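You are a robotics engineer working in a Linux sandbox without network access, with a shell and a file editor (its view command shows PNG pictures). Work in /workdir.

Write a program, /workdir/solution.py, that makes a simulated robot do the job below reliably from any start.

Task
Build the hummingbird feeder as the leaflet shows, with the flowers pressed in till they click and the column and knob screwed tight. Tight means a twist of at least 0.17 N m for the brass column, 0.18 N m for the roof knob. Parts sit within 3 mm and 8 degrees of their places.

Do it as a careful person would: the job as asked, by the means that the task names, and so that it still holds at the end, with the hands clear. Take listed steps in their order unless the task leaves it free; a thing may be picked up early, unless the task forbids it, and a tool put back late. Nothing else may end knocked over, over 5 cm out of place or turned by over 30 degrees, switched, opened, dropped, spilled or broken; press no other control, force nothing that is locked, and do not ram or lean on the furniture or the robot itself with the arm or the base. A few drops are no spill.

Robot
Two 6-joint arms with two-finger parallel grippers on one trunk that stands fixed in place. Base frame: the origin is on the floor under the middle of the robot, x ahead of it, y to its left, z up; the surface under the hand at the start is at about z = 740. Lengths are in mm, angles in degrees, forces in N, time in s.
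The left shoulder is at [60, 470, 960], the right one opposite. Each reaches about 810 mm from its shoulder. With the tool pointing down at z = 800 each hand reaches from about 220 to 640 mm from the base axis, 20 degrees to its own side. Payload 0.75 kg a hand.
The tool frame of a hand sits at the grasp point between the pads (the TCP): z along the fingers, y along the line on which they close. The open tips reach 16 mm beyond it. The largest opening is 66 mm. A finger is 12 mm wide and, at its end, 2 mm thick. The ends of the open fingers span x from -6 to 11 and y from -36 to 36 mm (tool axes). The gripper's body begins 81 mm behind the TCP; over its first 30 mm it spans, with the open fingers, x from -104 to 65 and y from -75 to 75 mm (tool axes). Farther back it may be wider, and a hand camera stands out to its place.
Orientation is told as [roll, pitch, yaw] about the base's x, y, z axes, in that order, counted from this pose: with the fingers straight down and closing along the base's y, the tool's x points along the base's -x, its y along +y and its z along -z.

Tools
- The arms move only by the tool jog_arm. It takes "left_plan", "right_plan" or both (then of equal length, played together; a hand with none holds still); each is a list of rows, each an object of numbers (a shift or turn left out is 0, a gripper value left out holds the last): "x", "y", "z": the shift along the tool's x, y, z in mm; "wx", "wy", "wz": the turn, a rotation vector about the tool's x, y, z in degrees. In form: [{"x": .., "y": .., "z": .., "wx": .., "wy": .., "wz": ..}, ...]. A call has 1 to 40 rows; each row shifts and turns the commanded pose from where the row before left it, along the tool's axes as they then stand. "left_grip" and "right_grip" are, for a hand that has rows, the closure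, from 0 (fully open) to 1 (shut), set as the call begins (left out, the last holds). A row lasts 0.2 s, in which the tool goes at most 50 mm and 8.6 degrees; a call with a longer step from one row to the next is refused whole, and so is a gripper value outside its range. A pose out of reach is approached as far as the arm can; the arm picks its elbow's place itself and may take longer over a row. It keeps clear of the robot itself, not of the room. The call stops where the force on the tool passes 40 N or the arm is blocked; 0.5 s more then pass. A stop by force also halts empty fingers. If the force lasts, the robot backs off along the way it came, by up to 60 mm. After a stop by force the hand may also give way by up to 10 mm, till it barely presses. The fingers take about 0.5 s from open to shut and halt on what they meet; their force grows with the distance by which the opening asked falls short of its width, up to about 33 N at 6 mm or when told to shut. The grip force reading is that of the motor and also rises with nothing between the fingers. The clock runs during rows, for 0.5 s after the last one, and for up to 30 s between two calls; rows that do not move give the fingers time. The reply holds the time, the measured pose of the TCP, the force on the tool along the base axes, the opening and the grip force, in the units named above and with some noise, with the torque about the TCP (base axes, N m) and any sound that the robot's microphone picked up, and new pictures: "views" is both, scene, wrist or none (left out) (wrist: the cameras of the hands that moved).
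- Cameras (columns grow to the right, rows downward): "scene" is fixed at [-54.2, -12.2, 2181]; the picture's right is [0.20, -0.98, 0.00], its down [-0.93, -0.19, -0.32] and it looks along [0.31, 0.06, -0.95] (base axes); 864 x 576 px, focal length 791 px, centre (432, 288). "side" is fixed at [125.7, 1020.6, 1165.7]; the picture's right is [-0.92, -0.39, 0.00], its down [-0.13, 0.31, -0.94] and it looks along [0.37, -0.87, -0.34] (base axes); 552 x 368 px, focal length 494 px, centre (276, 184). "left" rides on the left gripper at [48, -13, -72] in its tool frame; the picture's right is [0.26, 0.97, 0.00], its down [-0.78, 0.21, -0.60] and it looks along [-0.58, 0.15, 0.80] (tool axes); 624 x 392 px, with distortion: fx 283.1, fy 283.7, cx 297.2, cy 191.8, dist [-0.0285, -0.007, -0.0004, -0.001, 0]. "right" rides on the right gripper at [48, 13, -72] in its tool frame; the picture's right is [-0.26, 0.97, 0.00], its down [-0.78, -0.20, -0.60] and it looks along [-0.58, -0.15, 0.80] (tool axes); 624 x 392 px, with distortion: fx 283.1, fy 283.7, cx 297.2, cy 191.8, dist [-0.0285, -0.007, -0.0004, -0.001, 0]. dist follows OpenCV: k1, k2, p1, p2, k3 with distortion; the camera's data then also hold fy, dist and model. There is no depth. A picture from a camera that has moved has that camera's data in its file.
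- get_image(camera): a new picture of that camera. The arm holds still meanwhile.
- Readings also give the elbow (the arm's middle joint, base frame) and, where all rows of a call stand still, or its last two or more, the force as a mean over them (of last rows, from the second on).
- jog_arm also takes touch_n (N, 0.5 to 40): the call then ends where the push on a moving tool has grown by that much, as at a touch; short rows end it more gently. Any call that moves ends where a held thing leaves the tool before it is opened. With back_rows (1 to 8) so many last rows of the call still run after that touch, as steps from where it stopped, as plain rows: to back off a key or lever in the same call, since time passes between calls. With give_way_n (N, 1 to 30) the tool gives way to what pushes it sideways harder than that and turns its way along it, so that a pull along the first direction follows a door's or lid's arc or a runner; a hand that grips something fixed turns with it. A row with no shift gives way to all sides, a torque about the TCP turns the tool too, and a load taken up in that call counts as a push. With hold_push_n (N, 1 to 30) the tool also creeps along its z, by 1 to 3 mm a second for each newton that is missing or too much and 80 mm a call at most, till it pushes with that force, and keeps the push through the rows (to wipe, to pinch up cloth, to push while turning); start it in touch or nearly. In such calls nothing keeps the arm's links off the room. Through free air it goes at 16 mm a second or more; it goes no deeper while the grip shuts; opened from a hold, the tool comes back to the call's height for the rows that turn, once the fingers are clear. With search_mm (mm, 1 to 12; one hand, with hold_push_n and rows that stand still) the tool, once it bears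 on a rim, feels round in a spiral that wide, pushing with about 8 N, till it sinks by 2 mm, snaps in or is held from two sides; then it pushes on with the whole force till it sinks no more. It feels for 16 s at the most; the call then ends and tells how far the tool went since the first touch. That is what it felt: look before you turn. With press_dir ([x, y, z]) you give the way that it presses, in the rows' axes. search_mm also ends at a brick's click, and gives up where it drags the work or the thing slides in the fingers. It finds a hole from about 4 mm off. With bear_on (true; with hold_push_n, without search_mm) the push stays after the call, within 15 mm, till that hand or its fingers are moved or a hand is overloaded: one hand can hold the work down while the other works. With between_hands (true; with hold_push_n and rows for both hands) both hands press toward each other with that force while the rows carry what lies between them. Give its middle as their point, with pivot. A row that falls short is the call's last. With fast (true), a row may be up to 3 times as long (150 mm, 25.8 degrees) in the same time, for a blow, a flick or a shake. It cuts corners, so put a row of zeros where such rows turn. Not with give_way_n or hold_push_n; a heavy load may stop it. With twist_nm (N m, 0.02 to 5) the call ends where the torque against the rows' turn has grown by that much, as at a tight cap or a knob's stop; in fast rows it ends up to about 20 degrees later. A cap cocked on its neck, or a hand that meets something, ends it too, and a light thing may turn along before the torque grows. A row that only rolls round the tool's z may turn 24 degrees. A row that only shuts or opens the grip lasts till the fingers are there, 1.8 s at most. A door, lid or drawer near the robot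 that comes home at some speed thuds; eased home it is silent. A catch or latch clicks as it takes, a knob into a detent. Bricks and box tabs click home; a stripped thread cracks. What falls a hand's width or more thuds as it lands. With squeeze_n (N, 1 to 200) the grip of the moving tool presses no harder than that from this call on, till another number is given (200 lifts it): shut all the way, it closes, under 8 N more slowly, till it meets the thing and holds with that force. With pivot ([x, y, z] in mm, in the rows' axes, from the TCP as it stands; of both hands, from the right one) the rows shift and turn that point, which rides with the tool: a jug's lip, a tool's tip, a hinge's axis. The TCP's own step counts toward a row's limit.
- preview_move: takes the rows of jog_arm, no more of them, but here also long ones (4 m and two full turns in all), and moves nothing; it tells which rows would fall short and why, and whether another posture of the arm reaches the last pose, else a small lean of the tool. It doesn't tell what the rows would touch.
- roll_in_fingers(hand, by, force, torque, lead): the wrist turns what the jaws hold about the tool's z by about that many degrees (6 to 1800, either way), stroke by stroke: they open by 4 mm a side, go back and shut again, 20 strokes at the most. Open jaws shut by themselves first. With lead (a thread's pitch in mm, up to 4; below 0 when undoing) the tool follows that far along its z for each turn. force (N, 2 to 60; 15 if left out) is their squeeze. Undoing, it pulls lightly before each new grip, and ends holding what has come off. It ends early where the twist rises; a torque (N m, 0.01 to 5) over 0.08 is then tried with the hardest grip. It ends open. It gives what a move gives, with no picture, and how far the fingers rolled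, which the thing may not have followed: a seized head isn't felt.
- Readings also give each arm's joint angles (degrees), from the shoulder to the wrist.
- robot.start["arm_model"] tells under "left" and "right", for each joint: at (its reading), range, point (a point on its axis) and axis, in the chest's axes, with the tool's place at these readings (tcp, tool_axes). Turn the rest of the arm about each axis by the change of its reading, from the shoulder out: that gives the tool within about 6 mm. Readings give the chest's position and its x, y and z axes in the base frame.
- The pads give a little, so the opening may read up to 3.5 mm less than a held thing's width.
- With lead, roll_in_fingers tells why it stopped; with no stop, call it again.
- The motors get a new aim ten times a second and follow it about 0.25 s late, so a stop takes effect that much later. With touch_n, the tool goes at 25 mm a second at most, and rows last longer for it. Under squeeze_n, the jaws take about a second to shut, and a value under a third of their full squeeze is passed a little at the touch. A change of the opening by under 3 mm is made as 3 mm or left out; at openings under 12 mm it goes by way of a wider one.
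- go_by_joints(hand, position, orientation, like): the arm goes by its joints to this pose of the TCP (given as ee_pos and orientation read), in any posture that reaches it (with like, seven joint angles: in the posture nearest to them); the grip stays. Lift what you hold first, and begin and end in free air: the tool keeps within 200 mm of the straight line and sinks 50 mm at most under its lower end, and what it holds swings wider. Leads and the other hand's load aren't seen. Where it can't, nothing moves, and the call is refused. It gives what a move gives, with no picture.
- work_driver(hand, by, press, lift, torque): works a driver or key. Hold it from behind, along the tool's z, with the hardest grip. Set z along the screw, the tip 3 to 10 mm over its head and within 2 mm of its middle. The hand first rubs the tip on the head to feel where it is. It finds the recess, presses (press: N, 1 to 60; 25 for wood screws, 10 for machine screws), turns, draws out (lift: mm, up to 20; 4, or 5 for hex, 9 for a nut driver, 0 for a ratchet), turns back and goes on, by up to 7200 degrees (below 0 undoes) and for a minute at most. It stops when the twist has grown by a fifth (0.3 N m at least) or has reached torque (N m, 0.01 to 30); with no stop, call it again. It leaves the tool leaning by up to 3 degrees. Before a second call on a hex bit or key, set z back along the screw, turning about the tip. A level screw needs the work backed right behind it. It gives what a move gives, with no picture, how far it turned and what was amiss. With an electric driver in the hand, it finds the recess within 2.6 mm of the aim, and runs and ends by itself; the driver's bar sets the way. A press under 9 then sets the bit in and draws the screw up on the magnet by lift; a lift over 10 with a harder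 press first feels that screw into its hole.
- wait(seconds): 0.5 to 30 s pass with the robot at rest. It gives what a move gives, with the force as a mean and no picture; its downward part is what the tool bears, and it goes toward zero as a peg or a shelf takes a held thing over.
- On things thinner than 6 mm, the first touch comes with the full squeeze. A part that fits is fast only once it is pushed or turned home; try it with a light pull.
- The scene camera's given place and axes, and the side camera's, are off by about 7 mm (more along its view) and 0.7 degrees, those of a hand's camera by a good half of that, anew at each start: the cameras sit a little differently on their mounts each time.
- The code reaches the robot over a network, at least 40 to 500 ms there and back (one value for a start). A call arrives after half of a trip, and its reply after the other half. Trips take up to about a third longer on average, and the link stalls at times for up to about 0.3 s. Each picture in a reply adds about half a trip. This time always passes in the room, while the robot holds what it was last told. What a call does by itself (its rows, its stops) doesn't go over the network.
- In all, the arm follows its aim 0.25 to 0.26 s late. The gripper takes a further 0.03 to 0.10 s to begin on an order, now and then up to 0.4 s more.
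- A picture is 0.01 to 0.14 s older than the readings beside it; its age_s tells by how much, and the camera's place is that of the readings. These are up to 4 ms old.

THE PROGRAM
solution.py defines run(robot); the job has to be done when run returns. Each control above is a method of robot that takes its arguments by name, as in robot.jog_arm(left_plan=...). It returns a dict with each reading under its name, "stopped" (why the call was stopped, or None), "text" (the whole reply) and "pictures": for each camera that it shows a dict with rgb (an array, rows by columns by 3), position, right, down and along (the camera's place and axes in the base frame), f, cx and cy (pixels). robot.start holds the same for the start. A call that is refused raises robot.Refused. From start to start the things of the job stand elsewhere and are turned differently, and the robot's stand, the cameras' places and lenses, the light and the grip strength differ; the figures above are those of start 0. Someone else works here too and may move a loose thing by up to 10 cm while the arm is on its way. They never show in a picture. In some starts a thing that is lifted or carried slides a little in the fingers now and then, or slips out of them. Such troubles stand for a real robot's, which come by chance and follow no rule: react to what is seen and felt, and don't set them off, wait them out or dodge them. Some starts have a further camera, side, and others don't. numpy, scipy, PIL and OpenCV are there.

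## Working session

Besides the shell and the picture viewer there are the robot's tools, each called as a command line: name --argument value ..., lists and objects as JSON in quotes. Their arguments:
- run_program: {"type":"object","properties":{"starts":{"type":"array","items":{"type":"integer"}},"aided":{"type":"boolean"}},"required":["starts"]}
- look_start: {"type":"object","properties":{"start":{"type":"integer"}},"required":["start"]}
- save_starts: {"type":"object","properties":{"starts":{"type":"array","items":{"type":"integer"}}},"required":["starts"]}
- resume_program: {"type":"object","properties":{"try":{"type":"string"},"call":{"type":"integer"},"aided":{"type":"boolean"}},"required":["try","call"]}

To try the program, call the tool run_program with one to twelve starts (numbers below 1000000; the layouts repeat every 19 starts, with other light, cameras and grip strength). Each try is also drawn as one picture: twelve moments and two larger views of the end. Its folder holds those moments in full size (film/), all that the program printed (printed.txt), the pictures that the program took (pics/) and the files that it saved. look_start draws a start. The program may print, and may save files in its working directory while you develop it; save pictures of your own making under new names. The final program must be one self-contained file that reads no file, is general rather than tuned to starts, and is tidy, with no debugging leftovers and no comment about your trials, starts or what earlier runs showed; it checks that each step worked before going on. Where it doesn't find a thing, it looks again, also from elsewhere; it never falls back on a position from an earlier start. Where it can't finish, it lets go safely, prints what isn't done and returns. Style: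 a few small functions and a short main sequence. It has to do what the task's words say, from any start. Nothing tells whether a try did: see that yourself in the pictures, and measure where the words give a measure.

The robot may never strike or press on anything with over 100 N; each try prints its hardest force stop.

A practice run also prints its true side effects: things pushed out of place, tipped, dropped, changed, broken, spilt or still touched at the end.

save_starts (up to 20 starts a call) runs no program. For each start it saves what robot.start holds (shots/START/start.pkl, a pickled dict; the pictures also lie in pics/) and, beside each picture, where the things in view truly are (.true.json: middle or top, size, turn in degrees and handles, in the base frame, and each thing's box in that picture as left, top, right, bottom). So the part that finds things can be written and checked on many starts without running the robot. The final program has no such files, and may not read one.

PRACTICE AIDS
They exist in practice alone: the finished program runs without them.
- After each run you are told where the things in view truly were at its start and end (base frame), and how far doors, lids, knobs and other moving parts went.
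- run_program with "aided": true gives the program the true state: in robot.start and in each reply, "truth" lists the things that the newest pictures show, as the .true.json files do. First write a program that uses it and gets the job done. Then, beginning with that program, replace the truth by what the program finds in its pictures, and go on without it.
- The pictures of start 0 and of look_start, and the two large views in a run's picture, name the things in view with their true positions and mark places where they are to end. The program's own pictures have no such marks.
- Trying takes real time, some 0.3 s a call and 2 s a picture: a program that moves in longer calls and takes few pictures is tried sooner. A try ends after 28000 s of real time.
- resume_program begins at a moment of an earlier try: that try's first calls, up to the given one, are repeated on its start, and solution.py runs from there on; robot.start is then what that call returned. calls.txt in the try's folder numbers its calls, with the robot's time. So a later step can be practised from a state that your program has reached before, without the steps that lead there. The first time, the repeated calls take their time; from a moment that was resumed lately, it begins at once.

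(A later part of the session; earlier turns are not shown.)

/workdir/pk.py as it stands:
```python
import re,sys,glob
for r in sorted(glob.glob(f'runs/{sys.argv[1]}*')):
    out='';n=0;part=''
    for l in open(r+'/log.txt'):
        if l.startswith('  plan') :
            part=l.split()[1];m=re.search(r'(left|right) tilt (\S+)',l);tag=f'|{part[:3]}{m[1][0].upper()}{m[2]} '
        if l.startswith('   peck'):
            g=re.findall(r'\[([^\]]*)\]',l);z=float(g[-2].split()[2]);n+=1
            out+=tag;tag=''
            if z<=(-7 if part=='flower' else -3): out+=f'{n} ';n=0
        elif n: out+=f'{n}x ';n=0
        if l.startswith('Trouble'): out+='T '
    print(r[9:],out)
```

run_program --starts '[20,21,22,23,24,26,35,36,31,32]' --aided true

```text
start 20: the program ran to its end; ended at 1838 s after 1069 calls; force stops 0; side effects: none; picture: runs/045_start20/film.png
truly, at the start (base frame, mm): feeder foot middle [457.0, 11.0, 824.0], turned -98.0 degrees; ant moat middle [325.0, 238.0, 757.0], turned -18.0 degrees; bamboo spacer middle [305.0, -146.0, 757.0], turned 97.0 degrees; perch ring middle [478.0, 327.0, 750.0], turned -90.0 degrees; nectar basin middle [496.0, 157.0, 754.0], turned -90.0 degrees; feeder cover middle [483.0, -152.0, 750.0], turned -15.0 degrees; feeder roof middle [484.0, -337.0, 757.0], turned -90.0 degrees; feeder flower middle [331.0, 46.0, 753.0], turned -153.0 degrees; feeder flower middle [284.0, -349.0, 753.0], turned 155.0 degrees; feeder flower middle [301.0, -62.0, 753.0], turned -137.0 degrees; feeder flower middle [391.0, 131.0, 753.0], turned 153.0 degrees; brass column middle [297.0, -251.0, 751.0], turned -1.0 degrees; roof knob middle [354.0, -75.0, 755.0], turned -75.0 degrees; crab trap leaflet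 middle [681.0, -207.0, 873.0], turned 90.0 degrees; hummingbird feeder leaflet middle [679.0, 217.0, 873.0], turned -90.0 degrees; shaft cap middle [385.0, -491.0, 758.0], turned -90.0 degrees
truly, at the end (base frame, mm): feeder foot middle [366.0, 70.0, 824.0], turned -158.0 degrees; ant moat middle [366.0, 70.0, 775.0], turned 111.0 degrees; bamboo spacer middle [365.0, 69.0, 809.0], turned -29.0 degrees; perch ring middle [366.0, 70.0, 836.0], turned -161.0 degrees; nectar basin middle [366.0, 70.0, 860.0], turned -71.0 degrees; feeder cover middle [366.0, 70.0, 884.0], turned -75.0 degrees; feeder roof middle [366.0, 70.0, 949.0], turned 8.0 degrees; feeder flower middle [324.0, 59.0, 880.0], turned -159.0 degrees; feeder flower middle [377.0, 29.0, 880.0], turned 31.0 degrees; feeder flower middle [407.0, 81.0, 880.0], turned 139.0 degrees; feeder flower middle [354.0, 112.0, 880.0], turned 106.0 degrees; brass column middle [366.0, 70.0, 936.0], turned 166.0 degrees; roof knob middle [366.0, 70.0, 981.0], turned -152.0 degrees; shaft cap middle [385.0, -491.0, 758.0], turned -90.0 degrees; steel thumb nut middle [385.0, -561.0, 757.0], turned -90.0 degrees; little crank middle [450.0, -579.0, 781.0], turned -90.0 degrees
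Trouble: something keeps the fingers from the flower
Trouble: the feeder is not where it was
Trouble: the right hand was stopped: stopped in row 1 (right hand): the held thing left the tool; the commande
The feeder is built.

start 21: the program ran to its end; ended at 3833 s after 1801 calls; force stops 0; side effects: wfeeder roof is still touched; picture: runs/045_start21/film.png
truly, at the start (base frame, mm): feeder foot middle [519.0, 43.0, 824.0], turned -88.0 degrees; ant moat middle [359.0, 263.0, 757.0], turned -88.0 degrees; bamboo spacer middle [349.0, 101.0, 757.0], turned -77.0 degrees; perch ring middle [475.0, 461.0, 750.0], turned -135.0 degrees; nectar basin middle [544.0, 235.0, 754.0], turned -89.0 degrees; feeder cover middle [536.0, -114.0, 750.0], turned -93.0 degrees; feeder roof middle [542.0, -273.0, 757.0], turned -88.0 degrees; feeder flower middle [355.0, 171.0, 753.0], turned -95.0 degrees; feeder flower middle [339.0, -14.0, 753.0], turned -51.0 degrees; feeder flower middle [551.0, -380.0, 753.0], turned 5.0 degrees; feeder flower middle [343.0, -135.0, 753.0], turned -60.0 degrees; brass column middle [360.0, -217.0, 752.0], turned 17.0 degrees; roof knob middle [375.0, -368.0, 755.0], turned -140.0 degrees; shaft cap middle [435.0, -441.0, 758.0], turned -90.0 degrees; crab trap leaflet middle [731.0, -157.0, 873.0], turned 90.0 degrees; steel thumb nut middle [435.0, -511.0, 757.0], turned -90.0 degrees
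truly, at the end (base frame, mm): feeder foot middle [420.0, 97.0, 824.0], turned -124.0 degrees; ant moat middle [420.0, 98.0, 775.0], turned -124.0 degrees; bamboo spacer middle [420.0, 97.0, 809.0], turned 33.0 degrees; perch ring middle [420.0, 97.0, 836.0], turned 144.0 degrees; nectar basin middle [420.0, 97.0, 860.0], turned -36.0 degrees; feeder cover middle [420.0, 97.0, 884.0], turned -126.0 degrees; feeder roof middle [426.0, 100.0, 977.0], turned 32.0 degrees; feeder flower middle [385.0, 122.0, 880.0], turned -138.0 degrees; feeder flower middle [454.0, 72.0, 880.0], turned -83.0 degrees; feeder flower middle [394.0, 62.0, 880.0], turned 14.0 degrees; feeder flower middle [445.0, 132.0, 880.0], turned -101.0 degrees; brass column middle [420.0, 97.0, 936.0], turned 109.0 degrees; roof knob middle [375.0, -368.0, 755.0], turned -140.0 degrees; hummingbird feeder leaflet middle [729.0, 267.0, 873.0], turned -90.0 degrees; crab trap leaflet middle [731.0, -157.0, 873.0], turned 90.0 degrees
Trouble: the feeder is not where it was
Trouble: the flower does not go in
Trouble: the flower is not in the fingers
Trouble: the column does not sit at its place
Trouble: the column is nowhere to be seen
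Trouble: the column is nowhere to be seen
    if s.n>CAP: raise RuntimeError('call cap')
RuntimeError: call cap

start 22: the program ran to its end; ended at 1422 s after 838 calls; force stops 0; side effects: none; picture: runs/045_start22/film.png
truly, at the start (base frame, mm): feeder foot middle [425.0, 57.0, 824.0], turned -87.0 degrees; ant moat middle [381.0, 239.0, 757.0], turned -67.0 degrees; bamboo spacer middle [353.0, -84.0, 757.0], turned 77.0 degrees; perch ring middle [528.0, 377.0, 750.0], turned -90.0 degrees; nectar basin middle [522.0, 209.0, 754.0], turned -83.0 degrees; feeder cover middle [552.0, -99.0, 750.0], turned -88.0 degrees; feeder roof middle [546.0, -260.0, 757.0], turned -87.0 degrees; feeder flower middle [513.0, -367.0, 753.0], turned 158.0 degrees; feeder flower middle [334.0, -147.0, 753.0], turned -100.0 degrees; feeder flower middle [532.0, 35.0, 753.0], turned 90.0 degrees; feeder flower middle [382.0, -152.0, 749.0], turned -48.0 degrees; brass column middle [332.0, -276.0, 751.0], turned -179.0 degrees; roof knob middle [419.0, -258.0, 763.0], turned -79.0 degrees; shaft cap middle [435.0, -441.0, 758.0], turned -90.0 degrees; hummingbird feeder leaflet middle [729.0, 267.0, 873.0], turned -90.0 degrees
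truly, at the end (base frame, mm): feeder foot middle [382.0, 70.0, 824.0], turned -143.0 degrees; ant moat middle [381.0, 70.0, 775.0], turned 125.0 degrees; bamboo spacer middle [382.0, 69.0, 809.0], turned 164.0 degrees; perch ring middle [382.0, 70.0, 836.0], turned -143.0 degrees; nectar basin middle [381.0, 70.0, 860.0], turned -145.0 degrees; feeder cover middle [382.0, 70.0, 884.0], turned -56.0 degrees; feeder roof middle [382.0, 69.0, 949.0], turned -123.0 degrees; feeder flower middle [406.0, 34.0, 880.0], turned 8.0 degrees; feeder flower middle [357.0, 106.0, 880.0], turned -136.0 degrees; feeder flower middle [417.0, 94.0, 880.0], turned 35.0 degrees; feeder flower middle [346.0, 46.0, 880.0], turned 167.0 degrees; brass column middle [382.0, 70.0, 936.0], turned 147.0 degrees; roof knob middle [382.0, 69.0, 981.0], turned -170.0 degrees; shaft cap middle [435.0, -441.0, 758.0], turned -90.0 degrees; steel thumb nut middle [435.0, -511.0, 757.0], turned -90.0 degrees; little crank middle [500.0, -529.0, 781.0], turned -90.0 degrees
The feeder is built.

start 23: the program ran to its end; ended at 1452 s after 897 calls; force stops 0; side effects: none; picture: runs/045_start23/film.png
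truly, at the start (base frame, mm): feeder foot middle [537.0, 67.0, 824.0], turned -88.0 degrees; ant moat middle [361.0, 289.0, 757.0], turned 62.0 degrees; bamboo spacer middle [360.0, -4.0, 757.0], turned -100.0 degrees; perch ring middle [524.0, 435.0, 750.0], turned -10.0 degrees; nectar basin middle [529.0, 207.0, 754.0], turned -91.0 degrees; feeder cover middle [541.0, -90.0, 750.0], turned -99.0 degrees; feeder roof middle [543.0, -257.0, 757.0], turned -89.0 degrees; feeder flower middle [428.0, -327.0, 761.0], turned -151.0 degrees; feeder flower middle [338.0, -380.0, 753.0], turned 87.0 degrees; feeder flower middle [372.0, 136.0, 753.0], turned 28.0 degrees; feeder flower middle [338.0, -333.0, 753.0], turned 165.0 degrees; brass column middle [326.0, -164.0, 751.0], turned -168.0 degrees; roof knob middle [507.0, -360.0, 755.0], turned 12.0 degrees; shaft cap middle [435.0, -441.0, 758.0], turned -90.0 degrees; hummingbird feeder leaflet middle [729.0, 267.0, 873.0], turned -90.0 degrees; crab trap leaflet middle [731.0, -157.0, 873.0], turned 90.0 degrees
truly, at the end (base frame, mm): feeder foot middle [397.0, 77.0, 824.0], turned 109.0 degrees; ant moat middle [397.0, 78.0, 775.0], turned -161.0 degrees; bamboo spacer middle [397.0, 78.0, 809.0], turned -152.0 degrees; perch ring middle [397.0, 77.0, 836.0], turned -72.0 degrees; nectar basin middle [397.0, 78.0, 860.0], turned -163.0 degrees; feeder cover middle [398.0, 77.0, 884.0], turned -162.0 degrees; feeder roof middle [397.0, 77.0, 949.0], turned -30.0 degrees; feeder flower middle [385.0, 118.0, 880.0], turned 106.0 degrees; feeder flower middle [411.0, 36.0, 880.0], turned -111.0 degrees; feeder flower middle [439.0, 90.0, 880.0], turned 72.0 degrees; feeder flower middle [357.0, 64.0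, 880.0], turned -103.0 degrees; brass column middle [397.0, 77.0, 936.0], turned 151.0 degrees; roof knob middle [397.0, 77.0, 981.0], turned 51.0 degrees; shaft cap middle [435.0, -441.0, 758.0], turned -90.0 degrees; steel thumb nut middle [435.0, -511.0, 757.0], turned -90.0 degrees; little crank middle [500.0, -529.0, 781.0], turned -90.0 degrees
The feeder is built.

start 24: the program ran to its end; ended at 2708 s after 1801 calls; force stops 0; side effects: wfeeder basin is still touched; picture: runs/045_start24/film.png
truly, at the start (base frame, mm): feeder foot middle [434.0, -41.0, 824.0], turned -100.0 degrees; ant moat middle [346.0, 162.0, 757.0], turned -179.0 degrees; bamboo spacer middle [334.0, 71.0, 757.0], turned 30.0 degrees; perch ring middle [473.0, 312.0, 750.0], turned -101.0 degrees; nectar basin middle [503.0, 118.0, 754.0], turned -90.0 degrees; feeder cover middle [495.0, -200.0, 750.0], turned -90.0 degrees; feeder roof middle [493.0, -388.0, 757.0], turned -96.0 degrees; feeder flower middle [324.0, -224.0, 753.0], turned 29.0 degrees; feeder flower middle [303.0, -132.0, 753.0], turned -54.0 degrees; feeder flower middle [307.0, -458.0, 753.0], turned 178.0 degrees; feeder flower middle [404.0, -200.0, 749.0], turned 104.0 degrees; brass column middle [290.0, -317.0, 751.0], turned 58.0 degrees; roof knob middle [304.0, -10.0, 755.0], turned -173.0 degrees; shaft cap middle [385.0, -541.0, 758.0], turned -90.0 degrees; hummingbird feeder leaflet middle [681.0, 170.0, 873.0], turned -91.0 degrees; crab trap leaflet middle [681.0, -257.0, 873.0], turned 90.0 degrees
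truly, at the end (base frame, mm): feeder foot middle [354.0, -38.0, 824.0], turned -44.0 degrees; ant moat middle [353.0, -38.0, 775.0], turned 133.0 degrees; bamboo spacer middle [354.0, -37.0, 809.0], turned 25.0 degrees; perch ring middle [354.0, -38.0, 836.0], turned -44.0 degrees; nectar basin middle [355.0, -35.0, 908.0], turned -139.0 degrees; feeder cover middle [495.0, -200.0, 750.0], turned -90.0 degrees; feeder roof middle [493.0, -388.0, 757.0], turned -96.0 degrees; feeder flower middle [324.0, -224.0, 753.0], turned 29.0 degrees; feeder flower middle [441.0, -289.0, 753.0], turned -105.0 degrees; feeder flower middle [307.0, -458.0, 753.0], turned 178.0 degrees; feeder flower middle [404.0, -200.0, 749.0], turned 104.0 degrees; brass column middle [290.0, -317.0, 751.0], turned 58.0 degrees; roof knob middle [403.0, 100.0, 755.0], turned -67.0 degrees; crab trap leaflet middle [681.0, -257.0, 873.0], turned 90.0 degrees; hummingbird feeder leaflet middle [681.0, 170.0, 873.0], turned -91.0 degrees; shaft cap middle [385.0, -541.0, 758.0], turned -90.0 degrees
Trouble: the feeder is not where it was
Trouble: the feeder is not where it was
Trouble: the feeder is not where it was
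Trouble: the basin does not go in
Trouble: the basin does not go in
Trouble: the basin does not go in
    if s.n>CAP: raise RuntimeError('call cap')
RuntimeError: call cap

start 26: the program ran to its end; ended at 1567 s after 973 calls; force stops 0; side effects: none; picture: runs/045_start26/film.png
truly, at the start (base frame, mm): feeder foot middle [445.0, 58.0, 824.0], turned -97.0 degrees; ant moat middle [323.0, 246.0, 757.0], turned 138.0 degrees; bamboo spacer middle [294.0, 4.0, 757.0], turned 87.0 degrees; perch ring middle [481.0, 375.0, 750.0], turned -93.0 degrees; nectar basin middle [481.0, 212.0, 754.0], turned -88.0 degrees; feeder cover middle [474.0, -97.0, 750.0], turned -84.0 degrees; feeder roof middle [488.0, -267.0, 757.0], turned -90.0 degrees; feeder flower middle [412.0, -373.0, 753.0], turned -111.0 degrees; feeder flower middle [341.0, 130.0, 753.0], turned -51.0 degrees; feeder flower middle [293.0, -332.0, 753.0], turned 60.0 degrees; feeder flower middle [331.0, 57.0, 753.0], turned -155.0 degrees; brass column middle [312.0, -232.0, 752.0], turned 163.0 degrees; roof knob middle [492.0, -375.0, 755.0], turned 178.0 degrees; shaft cap middle [385.0, -441.0, 758.0], turned -90.0 degrees; steel thumb nut middle [385.0, -511.0, 757.0], turned -90.0 degrees; little crank middle [450.0, -529.0, 781.0], turned -90.0 degrees
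truly, at the end (base frame, mm): feeder foot middle [382.0, 67.0, 824.0], turned 133.0 degrees; ant moat middle [382.0, 67.0, 775.0], turned -47.0 degrees; bamboo spacer middle [383.0, 66.0, 809.0], turned 2.0 degrees; perch ring middle [382.0, 66.0, 836.0], turned -138.0 degrees; nectar basin middle [382.0, 67.0, 860.0], turned -48.0 degrees; feeder cover middle [382.0, 67.0, 884.0], turned -138.0 degrees; feeder roof middle [382.0, 67.0, 949.0], turned -130.0 degrees; feeder flower middle [350.0, 38.0, 880.0], turned -14.0 degrees; feeder flower middle [411.0, 35.0, 880.0], turned 117.0 degrees; feeder flower middle [353.0, 99.0, 880.0], turned -112.0 degrees; feeder flower middle [413.0, 96.0, 880.0], turned 37.0 degrees; brass column middle [382.0, 67.0, 936.0], turned -100.0 degrees; roof knob middle [382.0, 67.0, 981.0], turned -26.0 degrees; shaft cap middle [385.0, -441.0, 758.0], turned -90.0 degrees; steel thumb nut middle [385.0, -511.0, 757.0], turned -90.0 degrees; little crank middle [450.0, -529.0, 781.0], turned -90.0 degrees
The feeder is built.

start 35: the program ran to its end; ended at 1564 s after 909 calls; force stops 0; side effects: none; picture: runs/045_start35/film.png
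truly, at the start (base frame, mm): feeder foot middle [479.0, 1.0, 824.0], turned -78.0 degrees; ant moat middle [345.0, 121.0, 757.0], turned -2.0 degrees; bamboo spacer middle [297.0, 5.0, 757.0], turned -56.0 degrees; perch ring middle [454.0, 407.0, 750.0], turned 89.0 degrees; nectar basin middle [490.0, 203.0, 754.0], turned -100.0 degrees; feeder cover middle [500.0, -148.0, 750.0], turned -90.0 degrees; feeder roof middle [478.0, -343.0, 757.0], turned -2.0 degrees; feeder flower middle [297.0, -144.0, 753.0], turned -113.0 degrees; feeder flower middle [363.0, -88.0, 753.0], turned 20.0 degrees; feeder flower middle [293.0, -401.0, 753.0], turned -27.0 degrees; feeder flower middle [375.0, -416.0, 753.0], turned 1.0 degrees; brass column middle [426.0, -210.0, 751.0], turned -10.0 degrees; roof knob middle [309.0, -303.0, 755.0], turned 121.0 degrees; hummingbird feeder leaflet middle [677.0, 218.0, 873.0], turned -90.0 degrees; shaft cap middle [385.0, -491.0, 758.0], turned -90.0 degrees; crab trap leaflet middle [681.0, -207.0, 873.0], turned 90.0 degrees
truly, at the end (base frame, mm): feeder foot middle [381.0, 70.0, 824.0], turned -47.0 degrees; ant moat middle [380.0, 71.0, 775.0], turned -48.0 degrees; bamboo spacer middle [381.0, 70.0, 809.0], turned -151.0 degrees; perch ring middle [381.0, 70.0, 836.0], turned 38.0 degrees; nectar basin middle [381.0, 71.0, 860.0], turned -53.0 degrees; feeder cover middle [381.0, 71.0, 884.0], turned -142.0 degrees; feeder roof middle [381.0, 70.0, 949.0], turned -56.0 degrees; feeder flower middle [415.0, 97.0, 880.0], turned -116.0 degrees; feeder flower middle [407.0, 37.0, 880.0], turned -21.0 degrees; feeder flower middle [354.0, 104.0, 880.0], turned -175.0 degrees; feeder flower middle [347.0, 44.0, 880.0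], turned 131.0 degrees; brass column middle [381.0, 70.0, 936.0], turned 30.0 degrees; roof knob middle [381.0, 70.0, 981.0], turned 47.0 degrees; shaft cap middle [385.0, -491.0, 758.0], turned -90.0 degrees; steel thumb nut middle [385.0, -561.0, 757.0], turned -90.0 degrees; little crank middle [450.0, -579.0, 781.0], turned -90.0 degrees
The feeder is built.

start 36: the program ran to its end; ended at 1851 s after 1029 calls; force stops 1, the hardest at 40 N; side effects: none; picture: runs/045_start36/film.png
truly, at the start (base frame, mm): feeder foot middle [516.0, -93.0, 824.0], turned -94.0 degrees; ant moat middle [363.0, 138.0, 757.0], turned -20.0 degrees; bamboo spacer middle [386.0, -1.0, 757.0], turned -64.0 degrees; perch ring middle [503.0, 317.0, 750.0], turned 169.0 degrees; nectar basin middle [504.0, 106.0, 754.0], turned -82.0 degrees; feeder cover middle [546.0, -244.0, 750.0], turned -84.0 degrees; feeder roof middle [539.0, -416.0, 757.0], turned -90.0 degrees; feeder flower middle [343.0, -342.0, 753.0], turned -79.0 degrees; feeder flower middle [345.0, -535.0, 753.0], turned -20.0 degrees; feeder flower middle [309.0, -402.0, 753.0], turned 99.0 degrees; feeder flower middle [416.0, -403.0, 761.0], turned -52.0 degrees; brass column middle [441.0, -455.0, 759.0], turned 0.0 degrees; roof knob middle [351.0, -75.0, 755.0], turned 138.0 degrees; crab trap leaflet middle [731.0, -307.0, 873.0], turned 90.0 degrees; shaft cap middle [435.0, -591.0, 758.0], turned -90.0 degrees; steel thumb nut middle [435.0, -661.0, 757.0], turned -90.0 degrees
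truly, at the end (base frame, mm): feeder foot middle [399.0, -70.0, 824.0], turned -146.0 degrees; ant moat middle [399.0, -70.0, 775.0], turned -146.0 degrees; bamboo spacer middle [398.0, -71.0, 809.0], turned -36.0 degrees; perch ring middle [399.0, -71.0, 836.0], turned -150.0 degrees; nectar basin middle [399.0, -70.0, 860.0], turned -59.0 degrees; feeder cover middle [399.0, -70.0, 884.0], turned -60.0 degrees; feeder roof middle [399.0, -70.0, 949.0], turned -93.0 degrees; feeder flower middle [436.0, -49.0, 880.0], turned 15.0 degrees; feeder flower middle [420.0, -107.0, 880.0], turned -117.0 degrees; feeder flower middle [362.0, -92.0, 880.0], turned 108.0 degrees; feeder flower middle [377.0, -33.0, 880.0], turned -49.0 degrees; brass column middle [399.0, -70.0, 936.0], turned -153.0 degrees; roof knob middle [399.0, -70.0, 981.0], turned 113.0 degrees; shaft cap middle [435.0, -591.0, 758.0], turned -90.0 degrees; steel thumb nut middle [435.0, -661.0, 757.0], turned -90.0 degrees; steering oar middle [620.0, 566.0, 782.0], turned -90.0 degrees
Trouble: the right hand was stopped: stopped in row 4 (right hand): the held thing left the tool; the commande
Trouble: the column is not where it was
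Trouble: the right hand was stopped: stopped in row 1 (right hand): the force on the tool passed its limit at 
The feeder is built.

start 31: the program ran to its end; ended at 1721 s after 1018 calls; force stops 1, the hardest at 43 N; side effects: none; picture: runs/045_start31/film.png
truly, at the start (base frame, mm): feeder foot middle [508.0, 54.0, 824.0], turned -107.0 degrees; ant moat middle [354.0, 95.0, 757.0], turned 73.0 degrees; bamboo spacer middle [376.0, 310.0, 757.0], turned 172.0 degrees; perch ring middle [528.0, 377.0, 750.0], turned -90.0 degrees; nectar basin middle [530.0, 215.0, 754.0], turned -86.0 degrees; feeder cover middle [529.0, -110.0, 750.0], turned 176.0 degrees; feeder roof middle [540.0, -277.0, 757.0], turned -102.0 degrees; feeder flower middle [388.0, -80.0, 753.0], turned 110.0 degrees; feeder flower middle [347.0, -269.0, 753.0], turned -124.0 degrees; feeder flower middle [336.0, -195.0, 753.0], turned 16.0 degrees; feeder flower middle [354.0, -379.0, 753.0], turned 64.0 degrees; brass column middle [347.0, -9.0, 751.0], turned 16.0 degrees; roof knob middle [369.0, -139.0, 755.0], turned -136.0 degrees; shaft cap middle [435.0, -441.0, 758.0], turned -90.0 degrees
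truly, at the end (base frame, mm): feeder foot middle [409.0, 85.0, 824.0], turned -47.0 degrees; ant moat middle [409.0, 85.0, 775.0], turned 42.0 degrees; bamboo spacer middle [409.0, 86.0, 809.0], turned 111.0 degrees; perch ring middle [409.0, 85.0, 836.0], turned -139.0 degrees; nectar basin middle [410.0, 86.0, 860.0], turned -47.0 degrees; feeder cover middle [410.0, 85.0, 884.0], turned 134.0 degrees; feeder roof middle [409.0, 85.0, 949.0], turned 5.0 degrees; feeder flower middle [439.0, 54.0, 880.0], turned 133.0 degrees; feeder flower middle [380.0, 117.0, 880.0], turned -19.0 degrees; feeder flower middle [441.0, 115.0, 880.0], turned -61.0 degrees; feeder flower middle [378.0, 56.0, 880.0], turned -74.0 degrees; brass column middle [409.0, 85.0, 936.0], turned 125.0 degrees; roof knob middle [409.0, 85.0, 981.0], turned -41.0 degrees; shaft cap middle [435.0, -441.0, 758.0], turned -90.0 degrees; steel thumb nut middle [435.0, -511.0, 757.0], turned -90.0 degrees; little crank middle [500.0, -529.0, 781.0], turned -90.0 degrees
Trouble: the left hand was stopped: stopped in row 1 (left hand): the force on the tool passed its limit at 43
The feeder is built.

start 32: the program ran to its end; ended at 1748 s after 987 calls; force stops 2, the hardest at 40 N; side effects: none; picture: runs/045_start32/film.png
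truly, at the start (base frame, mm): feeder foot middle [445.0, 67.0, 824.0], turned -92.0 degrees; ant moat middle [354.0, 249.0, 757.0], turned -116.0 degrees; bamboo spacer middle [308.0, 32.0, 757.0], turned -57.0 degrees; perch ring middle [452.0, 437.0, 750.0], turned 105.0 degrees; nectar basin middle [485.0, 218.0, 754.0], turned -91.0 degrees; feeder cover middle [484.0, -91.0, 750.0], turned -94.0 degrees; feeder roof middle [486.0, -274.0, 757.0], turned 91.0 degrees; feeder flower middle [374.0, -29.0, 753.0], turned 94.0 degrees; feeder flower middle [293.0, 121.0, 753.0], turned -70.0 degrees; feeder flower middle [278.0, -217.0, 753.0], turned -176.0 degrees; feeder flower middle [280.0, -134.0, 753.0], turned 53.0 degrees; brass column middle [328.0, -99.0, 751.0], turned -91.0 degrees; roof knob middle [316.0, -414.0, 755.0], turned -74.0 degrees; shaft cap middle [385.0, -441.0, 758.0], turned -90.0 degrees
truly, at the end (base frame, mm): feeder foot middle [392.0, 69.0, 824.0], turned -147.0 degrees; ant moat middle [392.0, 69.0, 775.0], turned -146.0 degrees; bamboo spacer middle [391.0, 69.0, 809.0], turned -108.0 degrees; perch ring middle [392.0, 69.0, 836.0], turned 34.0 degrees; nectar basin middle [392.0, 69.0, 860.0], turned -59.0 degrees; feeder cover middle [392.0, 69.0, 884.0], turned -150.0 degrees; feeder roof middle [392.0, 69.0, 949.0], turned 44.0 degrees; feeder flower middle [413.0, 32.0, 880.0], turned 63.0 degrees; feeder flower middle [429.0, 90.0, 880.0], turned 89.0 degrees; feeder flower middle [355.0, 48.0, 880.0], turned -52.0 degrees; feeder flower middle [371.0, 106.0, 880.0], turned 64.0 degrees; brass column middle [392.0, 69.0, 936.0], turned 74.0 degrees; roof knob middle [392.0, 69.0, 981.0], turned 75.0 degrees; shaft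 cap middle [385.0, -441.0, 758.0], turned -90.0 degrees; steel thumb nut middle [385.0, -511.0, 757.0], turned -90.0 degrees; little crank middle [450.0, -529.0, 781.0], turned -90.0 degrees
Trouble: the right hand was stopped: stopped in row 3 (right hand): the force on the tool passed its limit at 
Trouble: the right hand was stopped: stopped in row 1 (right hand): the force on the tool passed its limit at 
The feeder is built.
```

```bash
cd /workdir; python pk.py 045; for r in runs/045_start*; do echo "== $r"; grep -E "SHOVE|^  site|wire grasp|found feeder|^Trouble|^TROUBLE" $r/log.txt | cut -c1-150 | head -24; done
```

```text
start20 T |antL45 1 1 T |spaR35 1 1 |perL0 1 1 |basL5 1 2 T |covR25 1 1 |floR35 1 |floL-5 1 |floL0 2 |floR-35 1 |colR55 1 |rooR35 1 |knoR30 1 
start21 |antL45 1 1 |spaL35 1 1 |perL0 1 1 T |basL0 1 1 |covR35 1 10x 1 3 |floL20 1 |floL30 2 |floL0 4 |floR25 10x 10x 10x T T |floR55 5 |colR50 1 T T T |colL50 1 |rooR45 4 6x 10x 6x 
start22 |antL45 1 2 |spaL35 1 1 |perL0 1 1 |basL0 1 1 |covR25 1 1 |floR45 1 |floR35 1 |floR-65 1 |floR-30 1 |colR-65 1 |rooR35 1 |knoR50 1 
start23 |antL45 1 1 |spaR35 1 1 |perL0 1 1 |basL0 1 1 |covR35 1 1 |floL0 2 |floR-40 1 |floR-30 1 |floR-40 1 |colR-70 1 |rooR35 1 |knoR35 1 
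start24 |antL40 1 8 T T T |spaR35 1 1 |perL15 3 10x 1 10x 1 1 |basL20 1 10x 1 10x 1 10x T |basL20 1 10x 1 10x 1 10x T |basL20 3 10x 10x 1 10x T |basL20 1 9x 
start26 |antL45 1 1 |spaR35 1 1 |perL0 1 1 |basL0 1 1 |covR30 1 1 |floL20 2 |floL0 2 |floR-35 1 |floR20 1 |colR-70 1 |rooR35 1 |knoR35 4 
start31 |antL40 1 1 |spaL35 1 1 |perL0 1 1 |basL5 2 5 |covR40 1 1 T |floL-15 2 |floR45 1 |floR45 1 |floR-35 1 |colL50 1 |rooR45 1 |knoR40 1 
start32 |antL40 1 1 |spaR35 1 1 |perL0 1 1 |basL0 1 1 |covR35 1 1 |floR35 2 |floL0 5 |floL30 2 |floR-30 1 T T |colR-70 1 |rooR40 1 |knoR-40 2 
start35 |antL45 1 1 |spaR35 1 1 |perL0 1 1 |basL0 2 1 |covR30 1 1 |floR30 1 |floL30 2 |floR-40 2 |floR15 2 |colR60 1 |rooR35 1 |knoR-40 1 
start36 |antL45 1 1 |spaL35 1 1 |perL35 1 1 |basL30 1 2 T |covR5 1 1 |floR15 4 |floR0 3 |floR-5 1 |floR-5 2 T T |colR-55 1 |rooR15 1 |knoR10 1 
== runs/045_start20
  site [459.45  11.16] -> [366.59  70.  ] [504. 621.] 54.0 room 113.0
Trouble: something keeps the fingers from the flower
TROUBLE at call 73
  found feeder [459.04  11.16 739.93] 0.0 0.69
  site [459.38  10.62] -> [366.59  70.  ] [504. 621.] 34.0 room 113.0
Trouble: the feeder is not where it was
TROUBLE at call 222
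  found feeder [368.35  69.92 739.97] -1.0 0.72
SHOVE [368.27  71.72] -> [374.8   22.15] [([366.0, 71.0, 824.0], -134.0, 0)]
SHOVED [376.11  26.11 740.39] -46.0 True [([374.0, 26.0, 824.0], -136.0, 0)]
  site [376.11  26.11] -> [356.59  75.  ] [494. 620.] 5.0 room 103.0
Trouble: the right hand was stopped: stopped in row 1 (right hand): the held thing left the tool; the commanded pose is now the measured one
TROUBLE at call 459
  found feeder [360.03  76.46 740.45] -0.0 0.64
SHOVE [357.64  77.4 ] -> [376.78  31.21] [([355.0, 77.0, 824.0], -135.0, 0)]
  wire grasp right 17 tilt 50 heading 120 shift [ 19.13 -46.19   0.  ] -68 [ 40.  51.  66.  57.  66. -18.]
SHOVED [371.06  66.31 740.83] -50.0 False [([369.0, 67.0, 824.0], -143.0, 0)]
== runs/045_start21
  site [514.37  41.35] -> [408.54  95.  ] [512. 664.] 79.0 room 111.0
SHOVE [409.78  96.1 ] -> [416.31  46.53] [([415.0, 96.0, 824.0], -134.0, 0)]
  wire grasp right 4 tilt 36 heading 104 shift [  6.53 -49.57   0.  ] -83 [42. 50. 60. 39. 55. 10.]
SHOVED [416.07  39.54 739.57] -45.0 True [([422.0, 41.0, 824.0], -134.0, 0)]
  site [416.07  39.54] -> [408.54  95.  ] [512. 664.] 24.0 room 92.0
  wire grasp left 12 tilt 36 heading -92 shift [-7.53 55.46  0.  ] 98 [-33.  30. 100. -51.  39.   6.]
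Trouble: the feeder is not where it was
TROUBLE at call 308
  found feeder [425.08  58.85 740.09] 5.0 0.56
  site [425.76  58.  ] -> [413.54  95.  ] [515. 666.] 26.0 room 110.0
  wire grasp left 21 tilt 36 heading -84 shift [-12.22  37.     0.  ] 108 [-32.  27. 107. -54.  32.   4.]
Trouble: the flower does not go in
TROUBLE at call 948
  found feeder [416.    95.27 740.18] -0.0 0.65
Trouble: the flower is not in the fingers
TROUBLE at call 987
  found feeder [415.46  94.98 739.96] -1.0 0.52
Trouble: the column does not sit at its place
TROUBLE at call 1150
  found feeder [415.54  94.92 740.  ] -1.0 0.51
Trouble: the column is nowhere to be seen
TROUBLE at call 1254
  found feeder [415.02  94.97 740.04] -1.0 0.52
Trouble: the column is nowhere to be seen
== runs/045_start22
  site [427.1   51.54] -> [385.6  75. ] [512. 635.] 5.0 room 84.0
SHOVE [390.03  74.85] -> [396.56  25.28] [([389.0, 80.0, 824.0], -132.0, 0)]
SHOVED [398.05  28.42 740.08] -46.0 True [([397.0, 32.0, 824.0], -135.0, 0)]
  site [398.05  28.42] -> [375.6  65. ] [513. 621.] 5.0 room 74.0
SHOVE [373.49  66.94] -> [380.01  17.37] [([372.0, 72.0, 824.0], -130.0, 0)]
  wire grasp right 21 tilt 50 heading 106 shift [  6.53 -49.57   0.  ] -83 [ 41.  43.  83.  63.  49. -13.]
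SHOVED [383.94  20.2  740.25] -47.0 True [([382.0, 24.0, 824.0], -138.0, 0)]
  site [383.94  20.2 ] -> [380.6  70. ] [513. 628.] 5.0 room 77.0
  wire grasp left 20 tilt 50 heading -90 shift [-3.34 49.8   0.  ] 94 [-33.  30. 111. -79.  42.  33.]
== runs/045_start23
  site [531.39  65.35] -> [364.94 110.  ] [472. 655.] 56.0 room 75.0
SHOVE [365.41 106.99] -> [384.54  60.8 ] [([370.0, 107.0, 824.0], 136.0, 0)]
  wire grasp right 15 tilt 50 heading 120 shift [ 19.13 -46.19   0.  ] -68 [42. 58. 52. 53. 67. -7.]
SHOVED [388.09  66.46 739.72] -48.0 False [([393.0, 66.0, 824.0], 130.0, 0)]
SHOVE [386.14  66.7 ] -> [416.57  27.03] [([390.0, 66.0, 824.0], 128.0, 0)]
  wire grasp right 32 tilt 50 heading 113 shift [ 30.44 -39.67   0.  ] -53 [ 37.  50.  69.  57.  60. -15.]
SHOVED [414.42  26.36 740.14] -49.0 True [([419.0, 26.0, 824.0], 130.0, 0)]
  site [414.42  26.36] -> [394.94  80.  ] [514. 644.] 14.0 room 74.0
  wire grasp right 31 tilt 50 heading 114 shift [-19.48  53.64   0.  ] 110 [ 32.  50.  68.  55.  65. -16.]
== runs/045_start24
  site [439.96 -39.98] -> [365.71 -60.  ] [612. 511.] 58.0 room 84.0
Trouble: the feeder is not where it was
TROUBLE at call 259
  found feeder [368.   -53.94 740.06] -1.0 0.63
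Trouble: the feeder is not where it was
TROUBLE at call 310
  found feeder [368.29 -53.94 740.04] 3.0 0.61
Trouble: the feeder is not where it was
TROUBLE at call 368
  found feeder [368.15 -54.04 740.02] -2.0 0.62
SHOVE [367.24 -54.4 ] -> [373.77  -4.83] [([362.0, -56.0, 824.0], -47.0, 0)]
SHOVED [376.11  -8.77 740.03] 136.0 True [([373.0, -10.0, 824.0], -44.0, 0)]
  site [376.11  -8.77] -> [345.71 -45.  ] [589. 512.] 5.0 room 88.0
Trouble: the basin does not go in
TROUBLE at call 1038
  found feeder [356.67 -37.69 740.2 ] 0.0 0.59
Trouble: the basin does not go in
TROUBLE at call 1360
  found feeder [358.51 -36.39 740.25] 0.0 0.58
Trouble: the basin does not go in
TROUBLE at call 1662
  found feeder [360.06 -36.14 740.21] 1.0 0.58
== runs/045_start26
  site [442.9   59.26] -> [392.86  80.  ] [513. 643.] 49.0 room 119.0
SHOVE [390.64  76.06] -> [397.17  26.49] [([392.0, 74.0, 824.0], 137.0, 0)]
  wire grasp right 4 tilt 36 heading 91 shift [  6.53 -49.57   0.  ] -83 [47. 38. 84. 40. 37. 16.]
SHOVED [393.85  28.66 739.42] -44.0 True [([396.0, 28.0, 824.0], 137.0, 0)]
  site [393.85  28.66] -> [387.86  75.  ] [513. 636.] 8.0 room 77.0
  wire grasp left 7 tilt 36 heading -89 shift [-5.99 46.34  0.  ] 97 [-35.  27. 105. -56.  36.   3.]
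SHOVE [388.63  72.86] -> [382.1   23.29] [([391.0, 71.0, 824.0], 139.0, 0)]
  wire grasp right 28 tilt 50 heading 95 shift [ -6.53 -49.57   0.  ] -98 [ 42.  40.  91.  70.  39. -18.]
SHOVED [384.79  25.35 739.4 ] -43.0 True [([387.0, 24.0, 824.0], 135.0, 0)]
  site [384.79  25.35] -> [382.86  70.  ] [514. 629.] 5.0 room 73.0
  wire grasp left 22 tilt 50 heading -90 shift [-1.93 44.65  0.  ] 92 [-31.  29. 111. -86.  41.  35.]
== runs/045_start31
  site [503.39  52.88] -> [406.15 105.  ] [503. 671.] 65.0 room 111.0
SHOVE [414.63 106.54] -> [421.16  56.97] [([419.0, 108.0, 824.0], -45.0, 0)]
  wire grasp right 15 tilt 50 heading 104 shift [  6.53 -49.57   0.  ] -83 [ 40.  52.  65.  59.  51. -11.]
SHOVED [425.12  59.37 740.09] 132.0 True [([430.0, 60.0, 824.0], -52.0, 0)]
  site [425.12  59.37] -> [416.15 100.  ] [514. 672.] 31.0 room 110.0
  wire grasp left 20 tilt 50 heading -79 shift [-8.97 40.63  0.  ] 102 [-29.  26. 117. -92.  34.  42.]
  wire grasp left 33 tilt 50 heading -80 shift [-13.85  35.02   0.  ] 112 [-27.  27. 115. -89.  36.  41.]
  wire grasp right 54 tilt 50 heading 116 shift [-18.23  31.29   0.  ] 120 [ 34.  62.  44.  53.  71. -11.]
Trouble: the left hand was stopped: stopped in row 1 (left hand): the force on the tool passed its limit at 43 N (the readings are from after the stop
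TROUBLE at call 437
  found feeder [416.87  98.34 740.58] 1.0 0.67
SHOVE [416.13  97.35] -> [422.66  47.77] [([421.0, 98.0, 824.0], -40.0, 0)]
  wire grasp right 17 tilt 51 heading 93 shift [  6.53 -49.57   0.  ] -83 [ 42.  44.  81.  69.  38. -15.]
SHOVED [416.56  50.48 739.24] 139.0 True [([421.0, 50.0, 824.0], -38.0, 0)]
  site [416.56  50.48] -> [401.15  85.  ] [514. 651.] 14.0 room 101.0
  wire grasp right 41 tilt 50 heading 105 shift [-15.41  34.52   0.  ] 114 [ 35.  47.  76.  61.  53. -19.]
== runs/045_start32
  site [444.86  69.23] -> [371.27 125.  ] [465. 671.] 61.0 room 128.0
SHOVE [374.06 122.07] -> [393.2   75.87] [([374.0, 120.0, 824.0], -133.0, 0)]
  wire grasp right 3 tilt 36 heading 107 shift [ 19.13 -46.19   0.  ] -68 [49. 52. 59. 33. 56. 13.]
SHOVED [389.35  78.35 739.98] -42.0 True [([389.0, 76.0, 824.0], -132.0, 0)]
  site [389.35  78.35] -> [371.27 105.  ] [480. 654.] 22.0 room 126.0
  wire grasp right 30 tilt 50 heading 121 shift [-18.08  26.65   0.  ] 124 [ 39.  61.  48.  48.  73. -10.]
Trouble: the right hand was stopped: stopped in row 3 (right hand): the force on the tool passed its limit at 40 N (the readings are from after the st
TROUBLE at call 516
  found feeder [373.01 102.53 740.83] 1.0 0.71
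Trouble: the right hand was stopped: stopped in row 1 (right hand): the force on the tool passed its limit at 40 N (the readings are from after the st
TROUBLE at call 612
  found feeder [373.03 102.88 740.85] -0.0 0.69
SHOVE [373.97 102.51] -> [393.1   56.32] [([373.0, 101.0, 824.0], -135.0, 0)]
  wire grasp right 16 tilt 50 heading 106 shift [ 19.13 -46.19   0.  ] -68 [ 44.  48.  74.  58.  51. -12.]
SHOVED [389.1   70.88 740.19] -44.0 False [([388.0, 68.0, 824.0], -141.0, 0)]
== runs/045_start35
  site [472.89  -0.58] -> [386.63  75.  ] [513. 635.] 46.0 room 130.0
SHOVE [389.77  77.89] -> [396.29  28.32] [([395.0, 80.0, 824.0], -45.0, 0)]
  wire grasp right 5 tilt 36 heading 105 shift [  6.53 -49.57   0.  ] -83 [43. 45. 71. 42. 51.  8.]
SHOVED [397.27  31.88 738.91] 43.0 True [([402.0, 33.0, 824.0], -45.0, 0)]
  site [397.27  31.88] -> [386.63  75.  ] [513. 635.] 9.0 room 132.0
  wire grasp right 20 tilt 36 heading 105 shift [-10.63  43.12   0.  ] 104 [38. 41. 80. 44. 50.  1.]
SHOVE [382.92  71.99] -> [389.45  22.42] [([389.0, 72.0, 824.0], -45.0, 0)]
  wire grasp right 20 tilt 51 heading 92 shift [  6.53 -49.57   0.  ] -83 [ 42.  38.  94.  78.  35. -19.]
SHOVED [383.51  21.81 739.7 ] 48.0 True [([389.0, 24.0, 824.0], -42.0, 0)]
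  site [383.51  21.81] -> [381.63  70.  ] [513. 629.] 5.0 room 122.0
  wire grasp left 18 tilt 50 heading -90 shift [-1.88 48.19  0.  ] 92 [-33.  29. 111. -80.  40.  34.]
== runs/045_start36
  site [517.57 -92.05] -> [ 376.38 -110.  ] [661. 479.] 61.0 room 74.0
SHOVE [ 382.54 -111.83] -> [401.68 -65.64] [([378.0, -111.0, 824.0], -133.0, 0)]
  wire grasp left 7 tilt 50 heading -118 shift [19.13 46.19  0.  ] 68 [-41.  59.  50. -53.  67.   6.]
SHOVED [404.55 -65.74 739.64] 52.0 False [([402.0, -65.0, 824.0], -128.0, 0)]
Trouble: the right hand was stopped: stopped in row 4 (right hand): the held thing left the tool; the commanded pose is now the measured one
TROUBLE at call 306
  found feeder [404.55 -64.75 740.16] -0.0 0.65
Trouble: the column is not where it was
TROUBLE at call 590
  found feeder [404.05 -65.54 740.13] -1.0 0.67
Trouble: the right hand was stopped: stopped in row 1 (right hand): the force on the tool passed its limit at 40 N (the readings are from after the st
TROUBLE at call 618
  found feeder [404.1  -65.51 740.17] -0.0 0.66
SHOVE [403.7  -64.41] -> [410.23 -14.83] [([402.0, -65.0, 824.0], -130.0, 0)]
  wire grasp left 14 tilt 50 heading -97 shift [ 6.53 49.57  0.  ] 82 [-39.  41.  86. -67.  44.  15.]
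SHOVED [408.51 -39.14 739.87] 52.0 True [([407.0, -39.0, 824.0], -129.0, 0)]
  site [408.51 -39.14] -> [396.38 -80.  ] [645. 515.] 11.0 room 94.0
  wire grasp left 29 tilt 50 heading -109 shift [-12.13 -40.86   0.  ] -107 [-34.  47.  75. -59.  59.  16.]
```

```bash
cd /workdir && grep calibration runs/04[45]_start*/log.txt | cut -c6-; grep -v -E "^   (press|stroke|drag|peck)" runs/045_start24/log.txt | cut -c1-200 | sed -n 1,75p
```

```text
044_start10/log.txt:calibration 2807 1218 697 0.131
044_start11/log.txt:calibration 3532 1457 773 0.101
044_start12/log.txt:calibration 3456 1547 747 0.112
044_start13/log.txt:calibration 3327 1445 812 0.115
044_start15/log.txt:calibration 3029 1270 633 0.128
044_start17/log.txt:calibration 2772 1138 517 0.109
044_start18/log.txt:calibration 3659 1427 762 0.125
044_start19/log.txt:calibration 2860 1147 557 0.138
044_start33/log.txt:calibration 3060 1211 637 0.135
044_start6/log.txt:calibration 3578 1304 744 0.119
044_start8/log.txt:calibration 3608 1349 690 0.154
044_start9/log.txt:calibration 3710 1524 855 0.11
045_start20/log.txt:calibration 3933 1501 836 0.117
045_start21/log.txt:calibration 2998 1205 567 0.142
045_start21/log.txt:calibration 3200 1179 613 0.148
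045_start22/log.txt:calibration 3719 1402 735 0.13
045_start23/log.txt:calibration 3134 1089 476 0.13
045_start24/log.txt:calibration 2737 1080 571 0.129
045_start24/log.txt:calibration 2681 1026 543 0.1
045_start26/log.txt:calibration 3984 1671 1007 0.115
045_start31/log.txt:calibration 3246 1178 562 0.143
045_start32/log.txt:calibration 2767 1123 598 0.126
045_start35/log.txt:calibration 3856 1607 908 0.129
045_start36/log.txt:calibration 2852 1143 573 0.125
calibration 2737 1080 571 0.129
calibration 2681 1026 543 0.1
== checkpoint survey call 76 t 239
  site [439.96 -39.98] -> [365.71 -60.  ] [612. 511.] 58.0 room 84.0
  plan knob left tilt 0 final [406. 100. 740.] cost 0 here 0
  seen [ 0.15  0.96  0.23 -0.3   0.22  1.29] 0.69 0.72
  gripped 27.4 [ 0.91 -0.51 -0.56]
  hold [-0.73 -0.28  1.42 -0.27 -1.46 -0.43] 0.76 27.4
  set down [ 0.88 -0.    1.13 -0.24 -0.08 -0.11] [-1.9, 2.3, 7.8]
  plan flower right tilt 0 final [ 446. -290.  740.] cost 0 here 0
  seen [-0.07  0.66 -0.19  0.06 -0.   -1.7 ] 0.65 0.36
  gripped 26.2 [ 0.03  0.1  -0.66]
  hold [-0.91 -0.42  2.33 -0.01  2.38  0.18] 0.68 26.2
  set down [ 1.56  0.9  -0.07  0.37 -0.3  -0.02] [-2.7, -1.6, 15.6]
  plan foot right tilt 30 final [366. -60. 740.] cost 4 here 0
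  track [-0.78 -2.87  0.85  0.06  0.14 -0.68] other hold  top [-0.   0.   0.6 -1.1] [0.58]
  gripped 11.8 [-0.4   1.28  0.86]
  track [-0.79  0.57 -0.26  0.12  0.03  0.2 ] other [ 1.35 -0.6  -0.14] hold  top [ 0.   0.  -0.2  0.3] [0.63]
== checkpoint 1 call 145 t 366
  plan ant moat left tilt 40 final [365. -52. 766.] cost 48 here 11
  seen [-1.8  -0.52 -0.8   0.29 -0.11  0.5 ] 0.89 0.37
  gripped 25.1 [ 0.28 -0.99 -0.2 ]
  hold [-0.19 -0.15 -0.41 -0.41 -0.2  -0.05] 0.84 25.1
  track [-0.15 -0.77 -0.28  0.02  0.06 -1.16] other [-0.5   0.48  1.55] [ 0.29 -2.28  1.94] hold [-0.04 -0.   -0.   -0.12 -0.15 -0.04] top [-0.   0.  -0.2 -1.8] [0.65 0.6 ]
  lowered 2 [-0.75 -0.05  0.25 -0.01  0.25 -0.17] [-6.1, 9.5, 6.5]
  track [ 0.88 -0.88 -0.84 -0.05 -0.12  0.48] other [1.89 0.12 1.1 ] hold  top [ 0.  -0.1 -0.5 -0.6] [0.67 0.86]
  top 0.86 0.38 -0.5
== checkpoint 2 call 237 t 488
  plan spacer left tilt 35 final [366. -55. 799.] cost 13 here 6
  seen [ 1.73  3.   -1.67  0.01 -0.47 -0.16] 0.76 0.53
  gripped 27.0 [ 0.27 -1.27 -0.34]
  hold [-2.89 -0.19  3.47  0.02 -0.5  -0.02] 0.83 27.0
  track [ 0.16 -0.69 -1.62  0.04  0.05 -0.64] other [2.13 1.55 2.62] [-0.01  0.95  1.71] hold [ 0.    0.01 -0.02  0.07  0.01 -0.05] top [0. 0. 0. 0.] [0.6  0.   0.64]
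Trouble: the feeder is not where it was
TROUBLE at call 259
  found feeder [368.   -53.94 740.06] -1.0 0.63
  track [-1.18 -0.54  1.   -0.12  0.31  0.02] other [-0.35 -0.38 -0.23] hold  top [-0.1  0.   0.2 -0.4] [0.6  0.68]
  hold [-0.11  0.05  0.17  0.01  0.14 -0.01] 0.81 27.0
  set down [ 0.35 -2.8  -1.39 -0.59 -0.1  -0.01] [-4.2, 1.5, 6.7]
  as expected? 0.66 [341.48  71.63 740.49]
  plan spacer left tilt 35 final [368. -55. 801.] cost 14 here 6
  seen [ 1.21  1.06 -0.77  0.01 -0.15  0.08] 0.8 0.53
  gripped 27.0 [ 0.36 -0.66 -0.4 ]
  hold [-1.25 -0.15  1.6   0.33 -0.06 -0.23] 0.86 27.0
  track [ 0.29 -0.97 -1.58  0.01  0.08 -0.65] other [1.18 1.47 2.58] [-0.37  0.71  1.86] hold [ 0.02  0.01 -0.06  0.12 -0.01 -0.08] top [0. 0. 0. 0.] [0.58 0.   0.66]
Trouble: the feeder is not where it was
TROUBLE at call 310
  found feeder [368.29 -53.94 740.04] 3.0 0.61
  track [-0.15 -0.34  0.95 -0.02  0.19 -0.45] other [-0.47 -0.11 -0.83] hold  top [-0.2 -0.1  0.3  0.8] [0.59 0.67]
  hold [-0.1   0.02  0.13  0.12  0.09 -0.09] 0.81 27.0
  set down [-0.5  -0.54 -0.31 -0.14  0.11  0.25] [-6.8, 7.9, 12.9]
  as expected? 0.64 [343.15  71.77 740.58]
  plan spacer left tilt 35 final [368. -54. 801.] cost 13 here 6
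  seen [ 1.1   1.56 -0.74  0.03 -0.34  0.11] 0.78 0.53
  gripped 27.0 [ 0.65  0.56 -0.03]
  hold [-1.19 -0.17  1.2  -0.04  0.27  0.03] 0.86 27.0
  track [-0.39 -0.49 -1.34 -0.04  0.01 -0.56] other [1.71 1.11 2.56] [1.02 0.56 1.73] hold [ 0.04  0.   -0.07  0.06 -0.06 -0.04] top [0. 0. 0. 0.] [0.6  0.   0.65]
Trouble: the feeder is not where it was
TROUBLE at call 368
  found feeder [368.15 -54.04 740.02] -2.0 0.62
  track [-0.32  0.1  -0.25 -0.07  0.15  0.94] other [-0.86 -0.45 -0.23] hold  top [-0.2 -0.1  0.6  0.7] [0.6  0.68]
  hold [-0.08 -0.    0.07  0.04 -0.07 -0.03] 0.81 27.0
  set down [ 1.3  -1.18 -0.66 -0.4  -0.1   0.31] [-4.6, 4.3, 8.1]
  as expected? 0.69 [346.46  71.53 740.62]
  plan spacer right tilt 35 final [369. -54. 800.] cost 13 here 2
  seen [-0.27  0.16  0.7   0.46 -0.02 -0.2 ] 0.69 0.66
  gripped 28.5 [ 0.54  0.15 -0.43]
  hold [-0.31 -0.23 -0.77 -0.34 -0.58  0.24] 0.74 28.5
  track [ 0.5   1.74  0.87  0.08 -0.02  0.17] other [ 0.48  1.76 -0.51] [ 0.18 -2.1  -2.44] hold [ 0.   -0.01  0.03 -0.02  0.05  0.02] top [-0.1  0.  -0.3 -0. ] [0.73 0.71 0.67]
  lowered 1 [ 0.07 -0.19  1.07 -0.06  0.1   0.34] [-1.0, 0.4, 3.4]
  track [-1.03 -0.34  0.64  0.08  0.16  0.06] other [-1.63 -1.77 -1.11] hold  top [ 0.1 -0.3  0.8  0. ] [0.57 0.74 0.69]
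  top 0.69 0.75 0.9
== checkpoint 3 call 448 t 929
SHOVE [367.24 -54.4 ] -> [373.77  -4.83] [([362.0, -56.0, 824.0], -47.0, 0)]
  plan foot left tilt 25 final [374.  -5. 740.] cost 34 here 29
```

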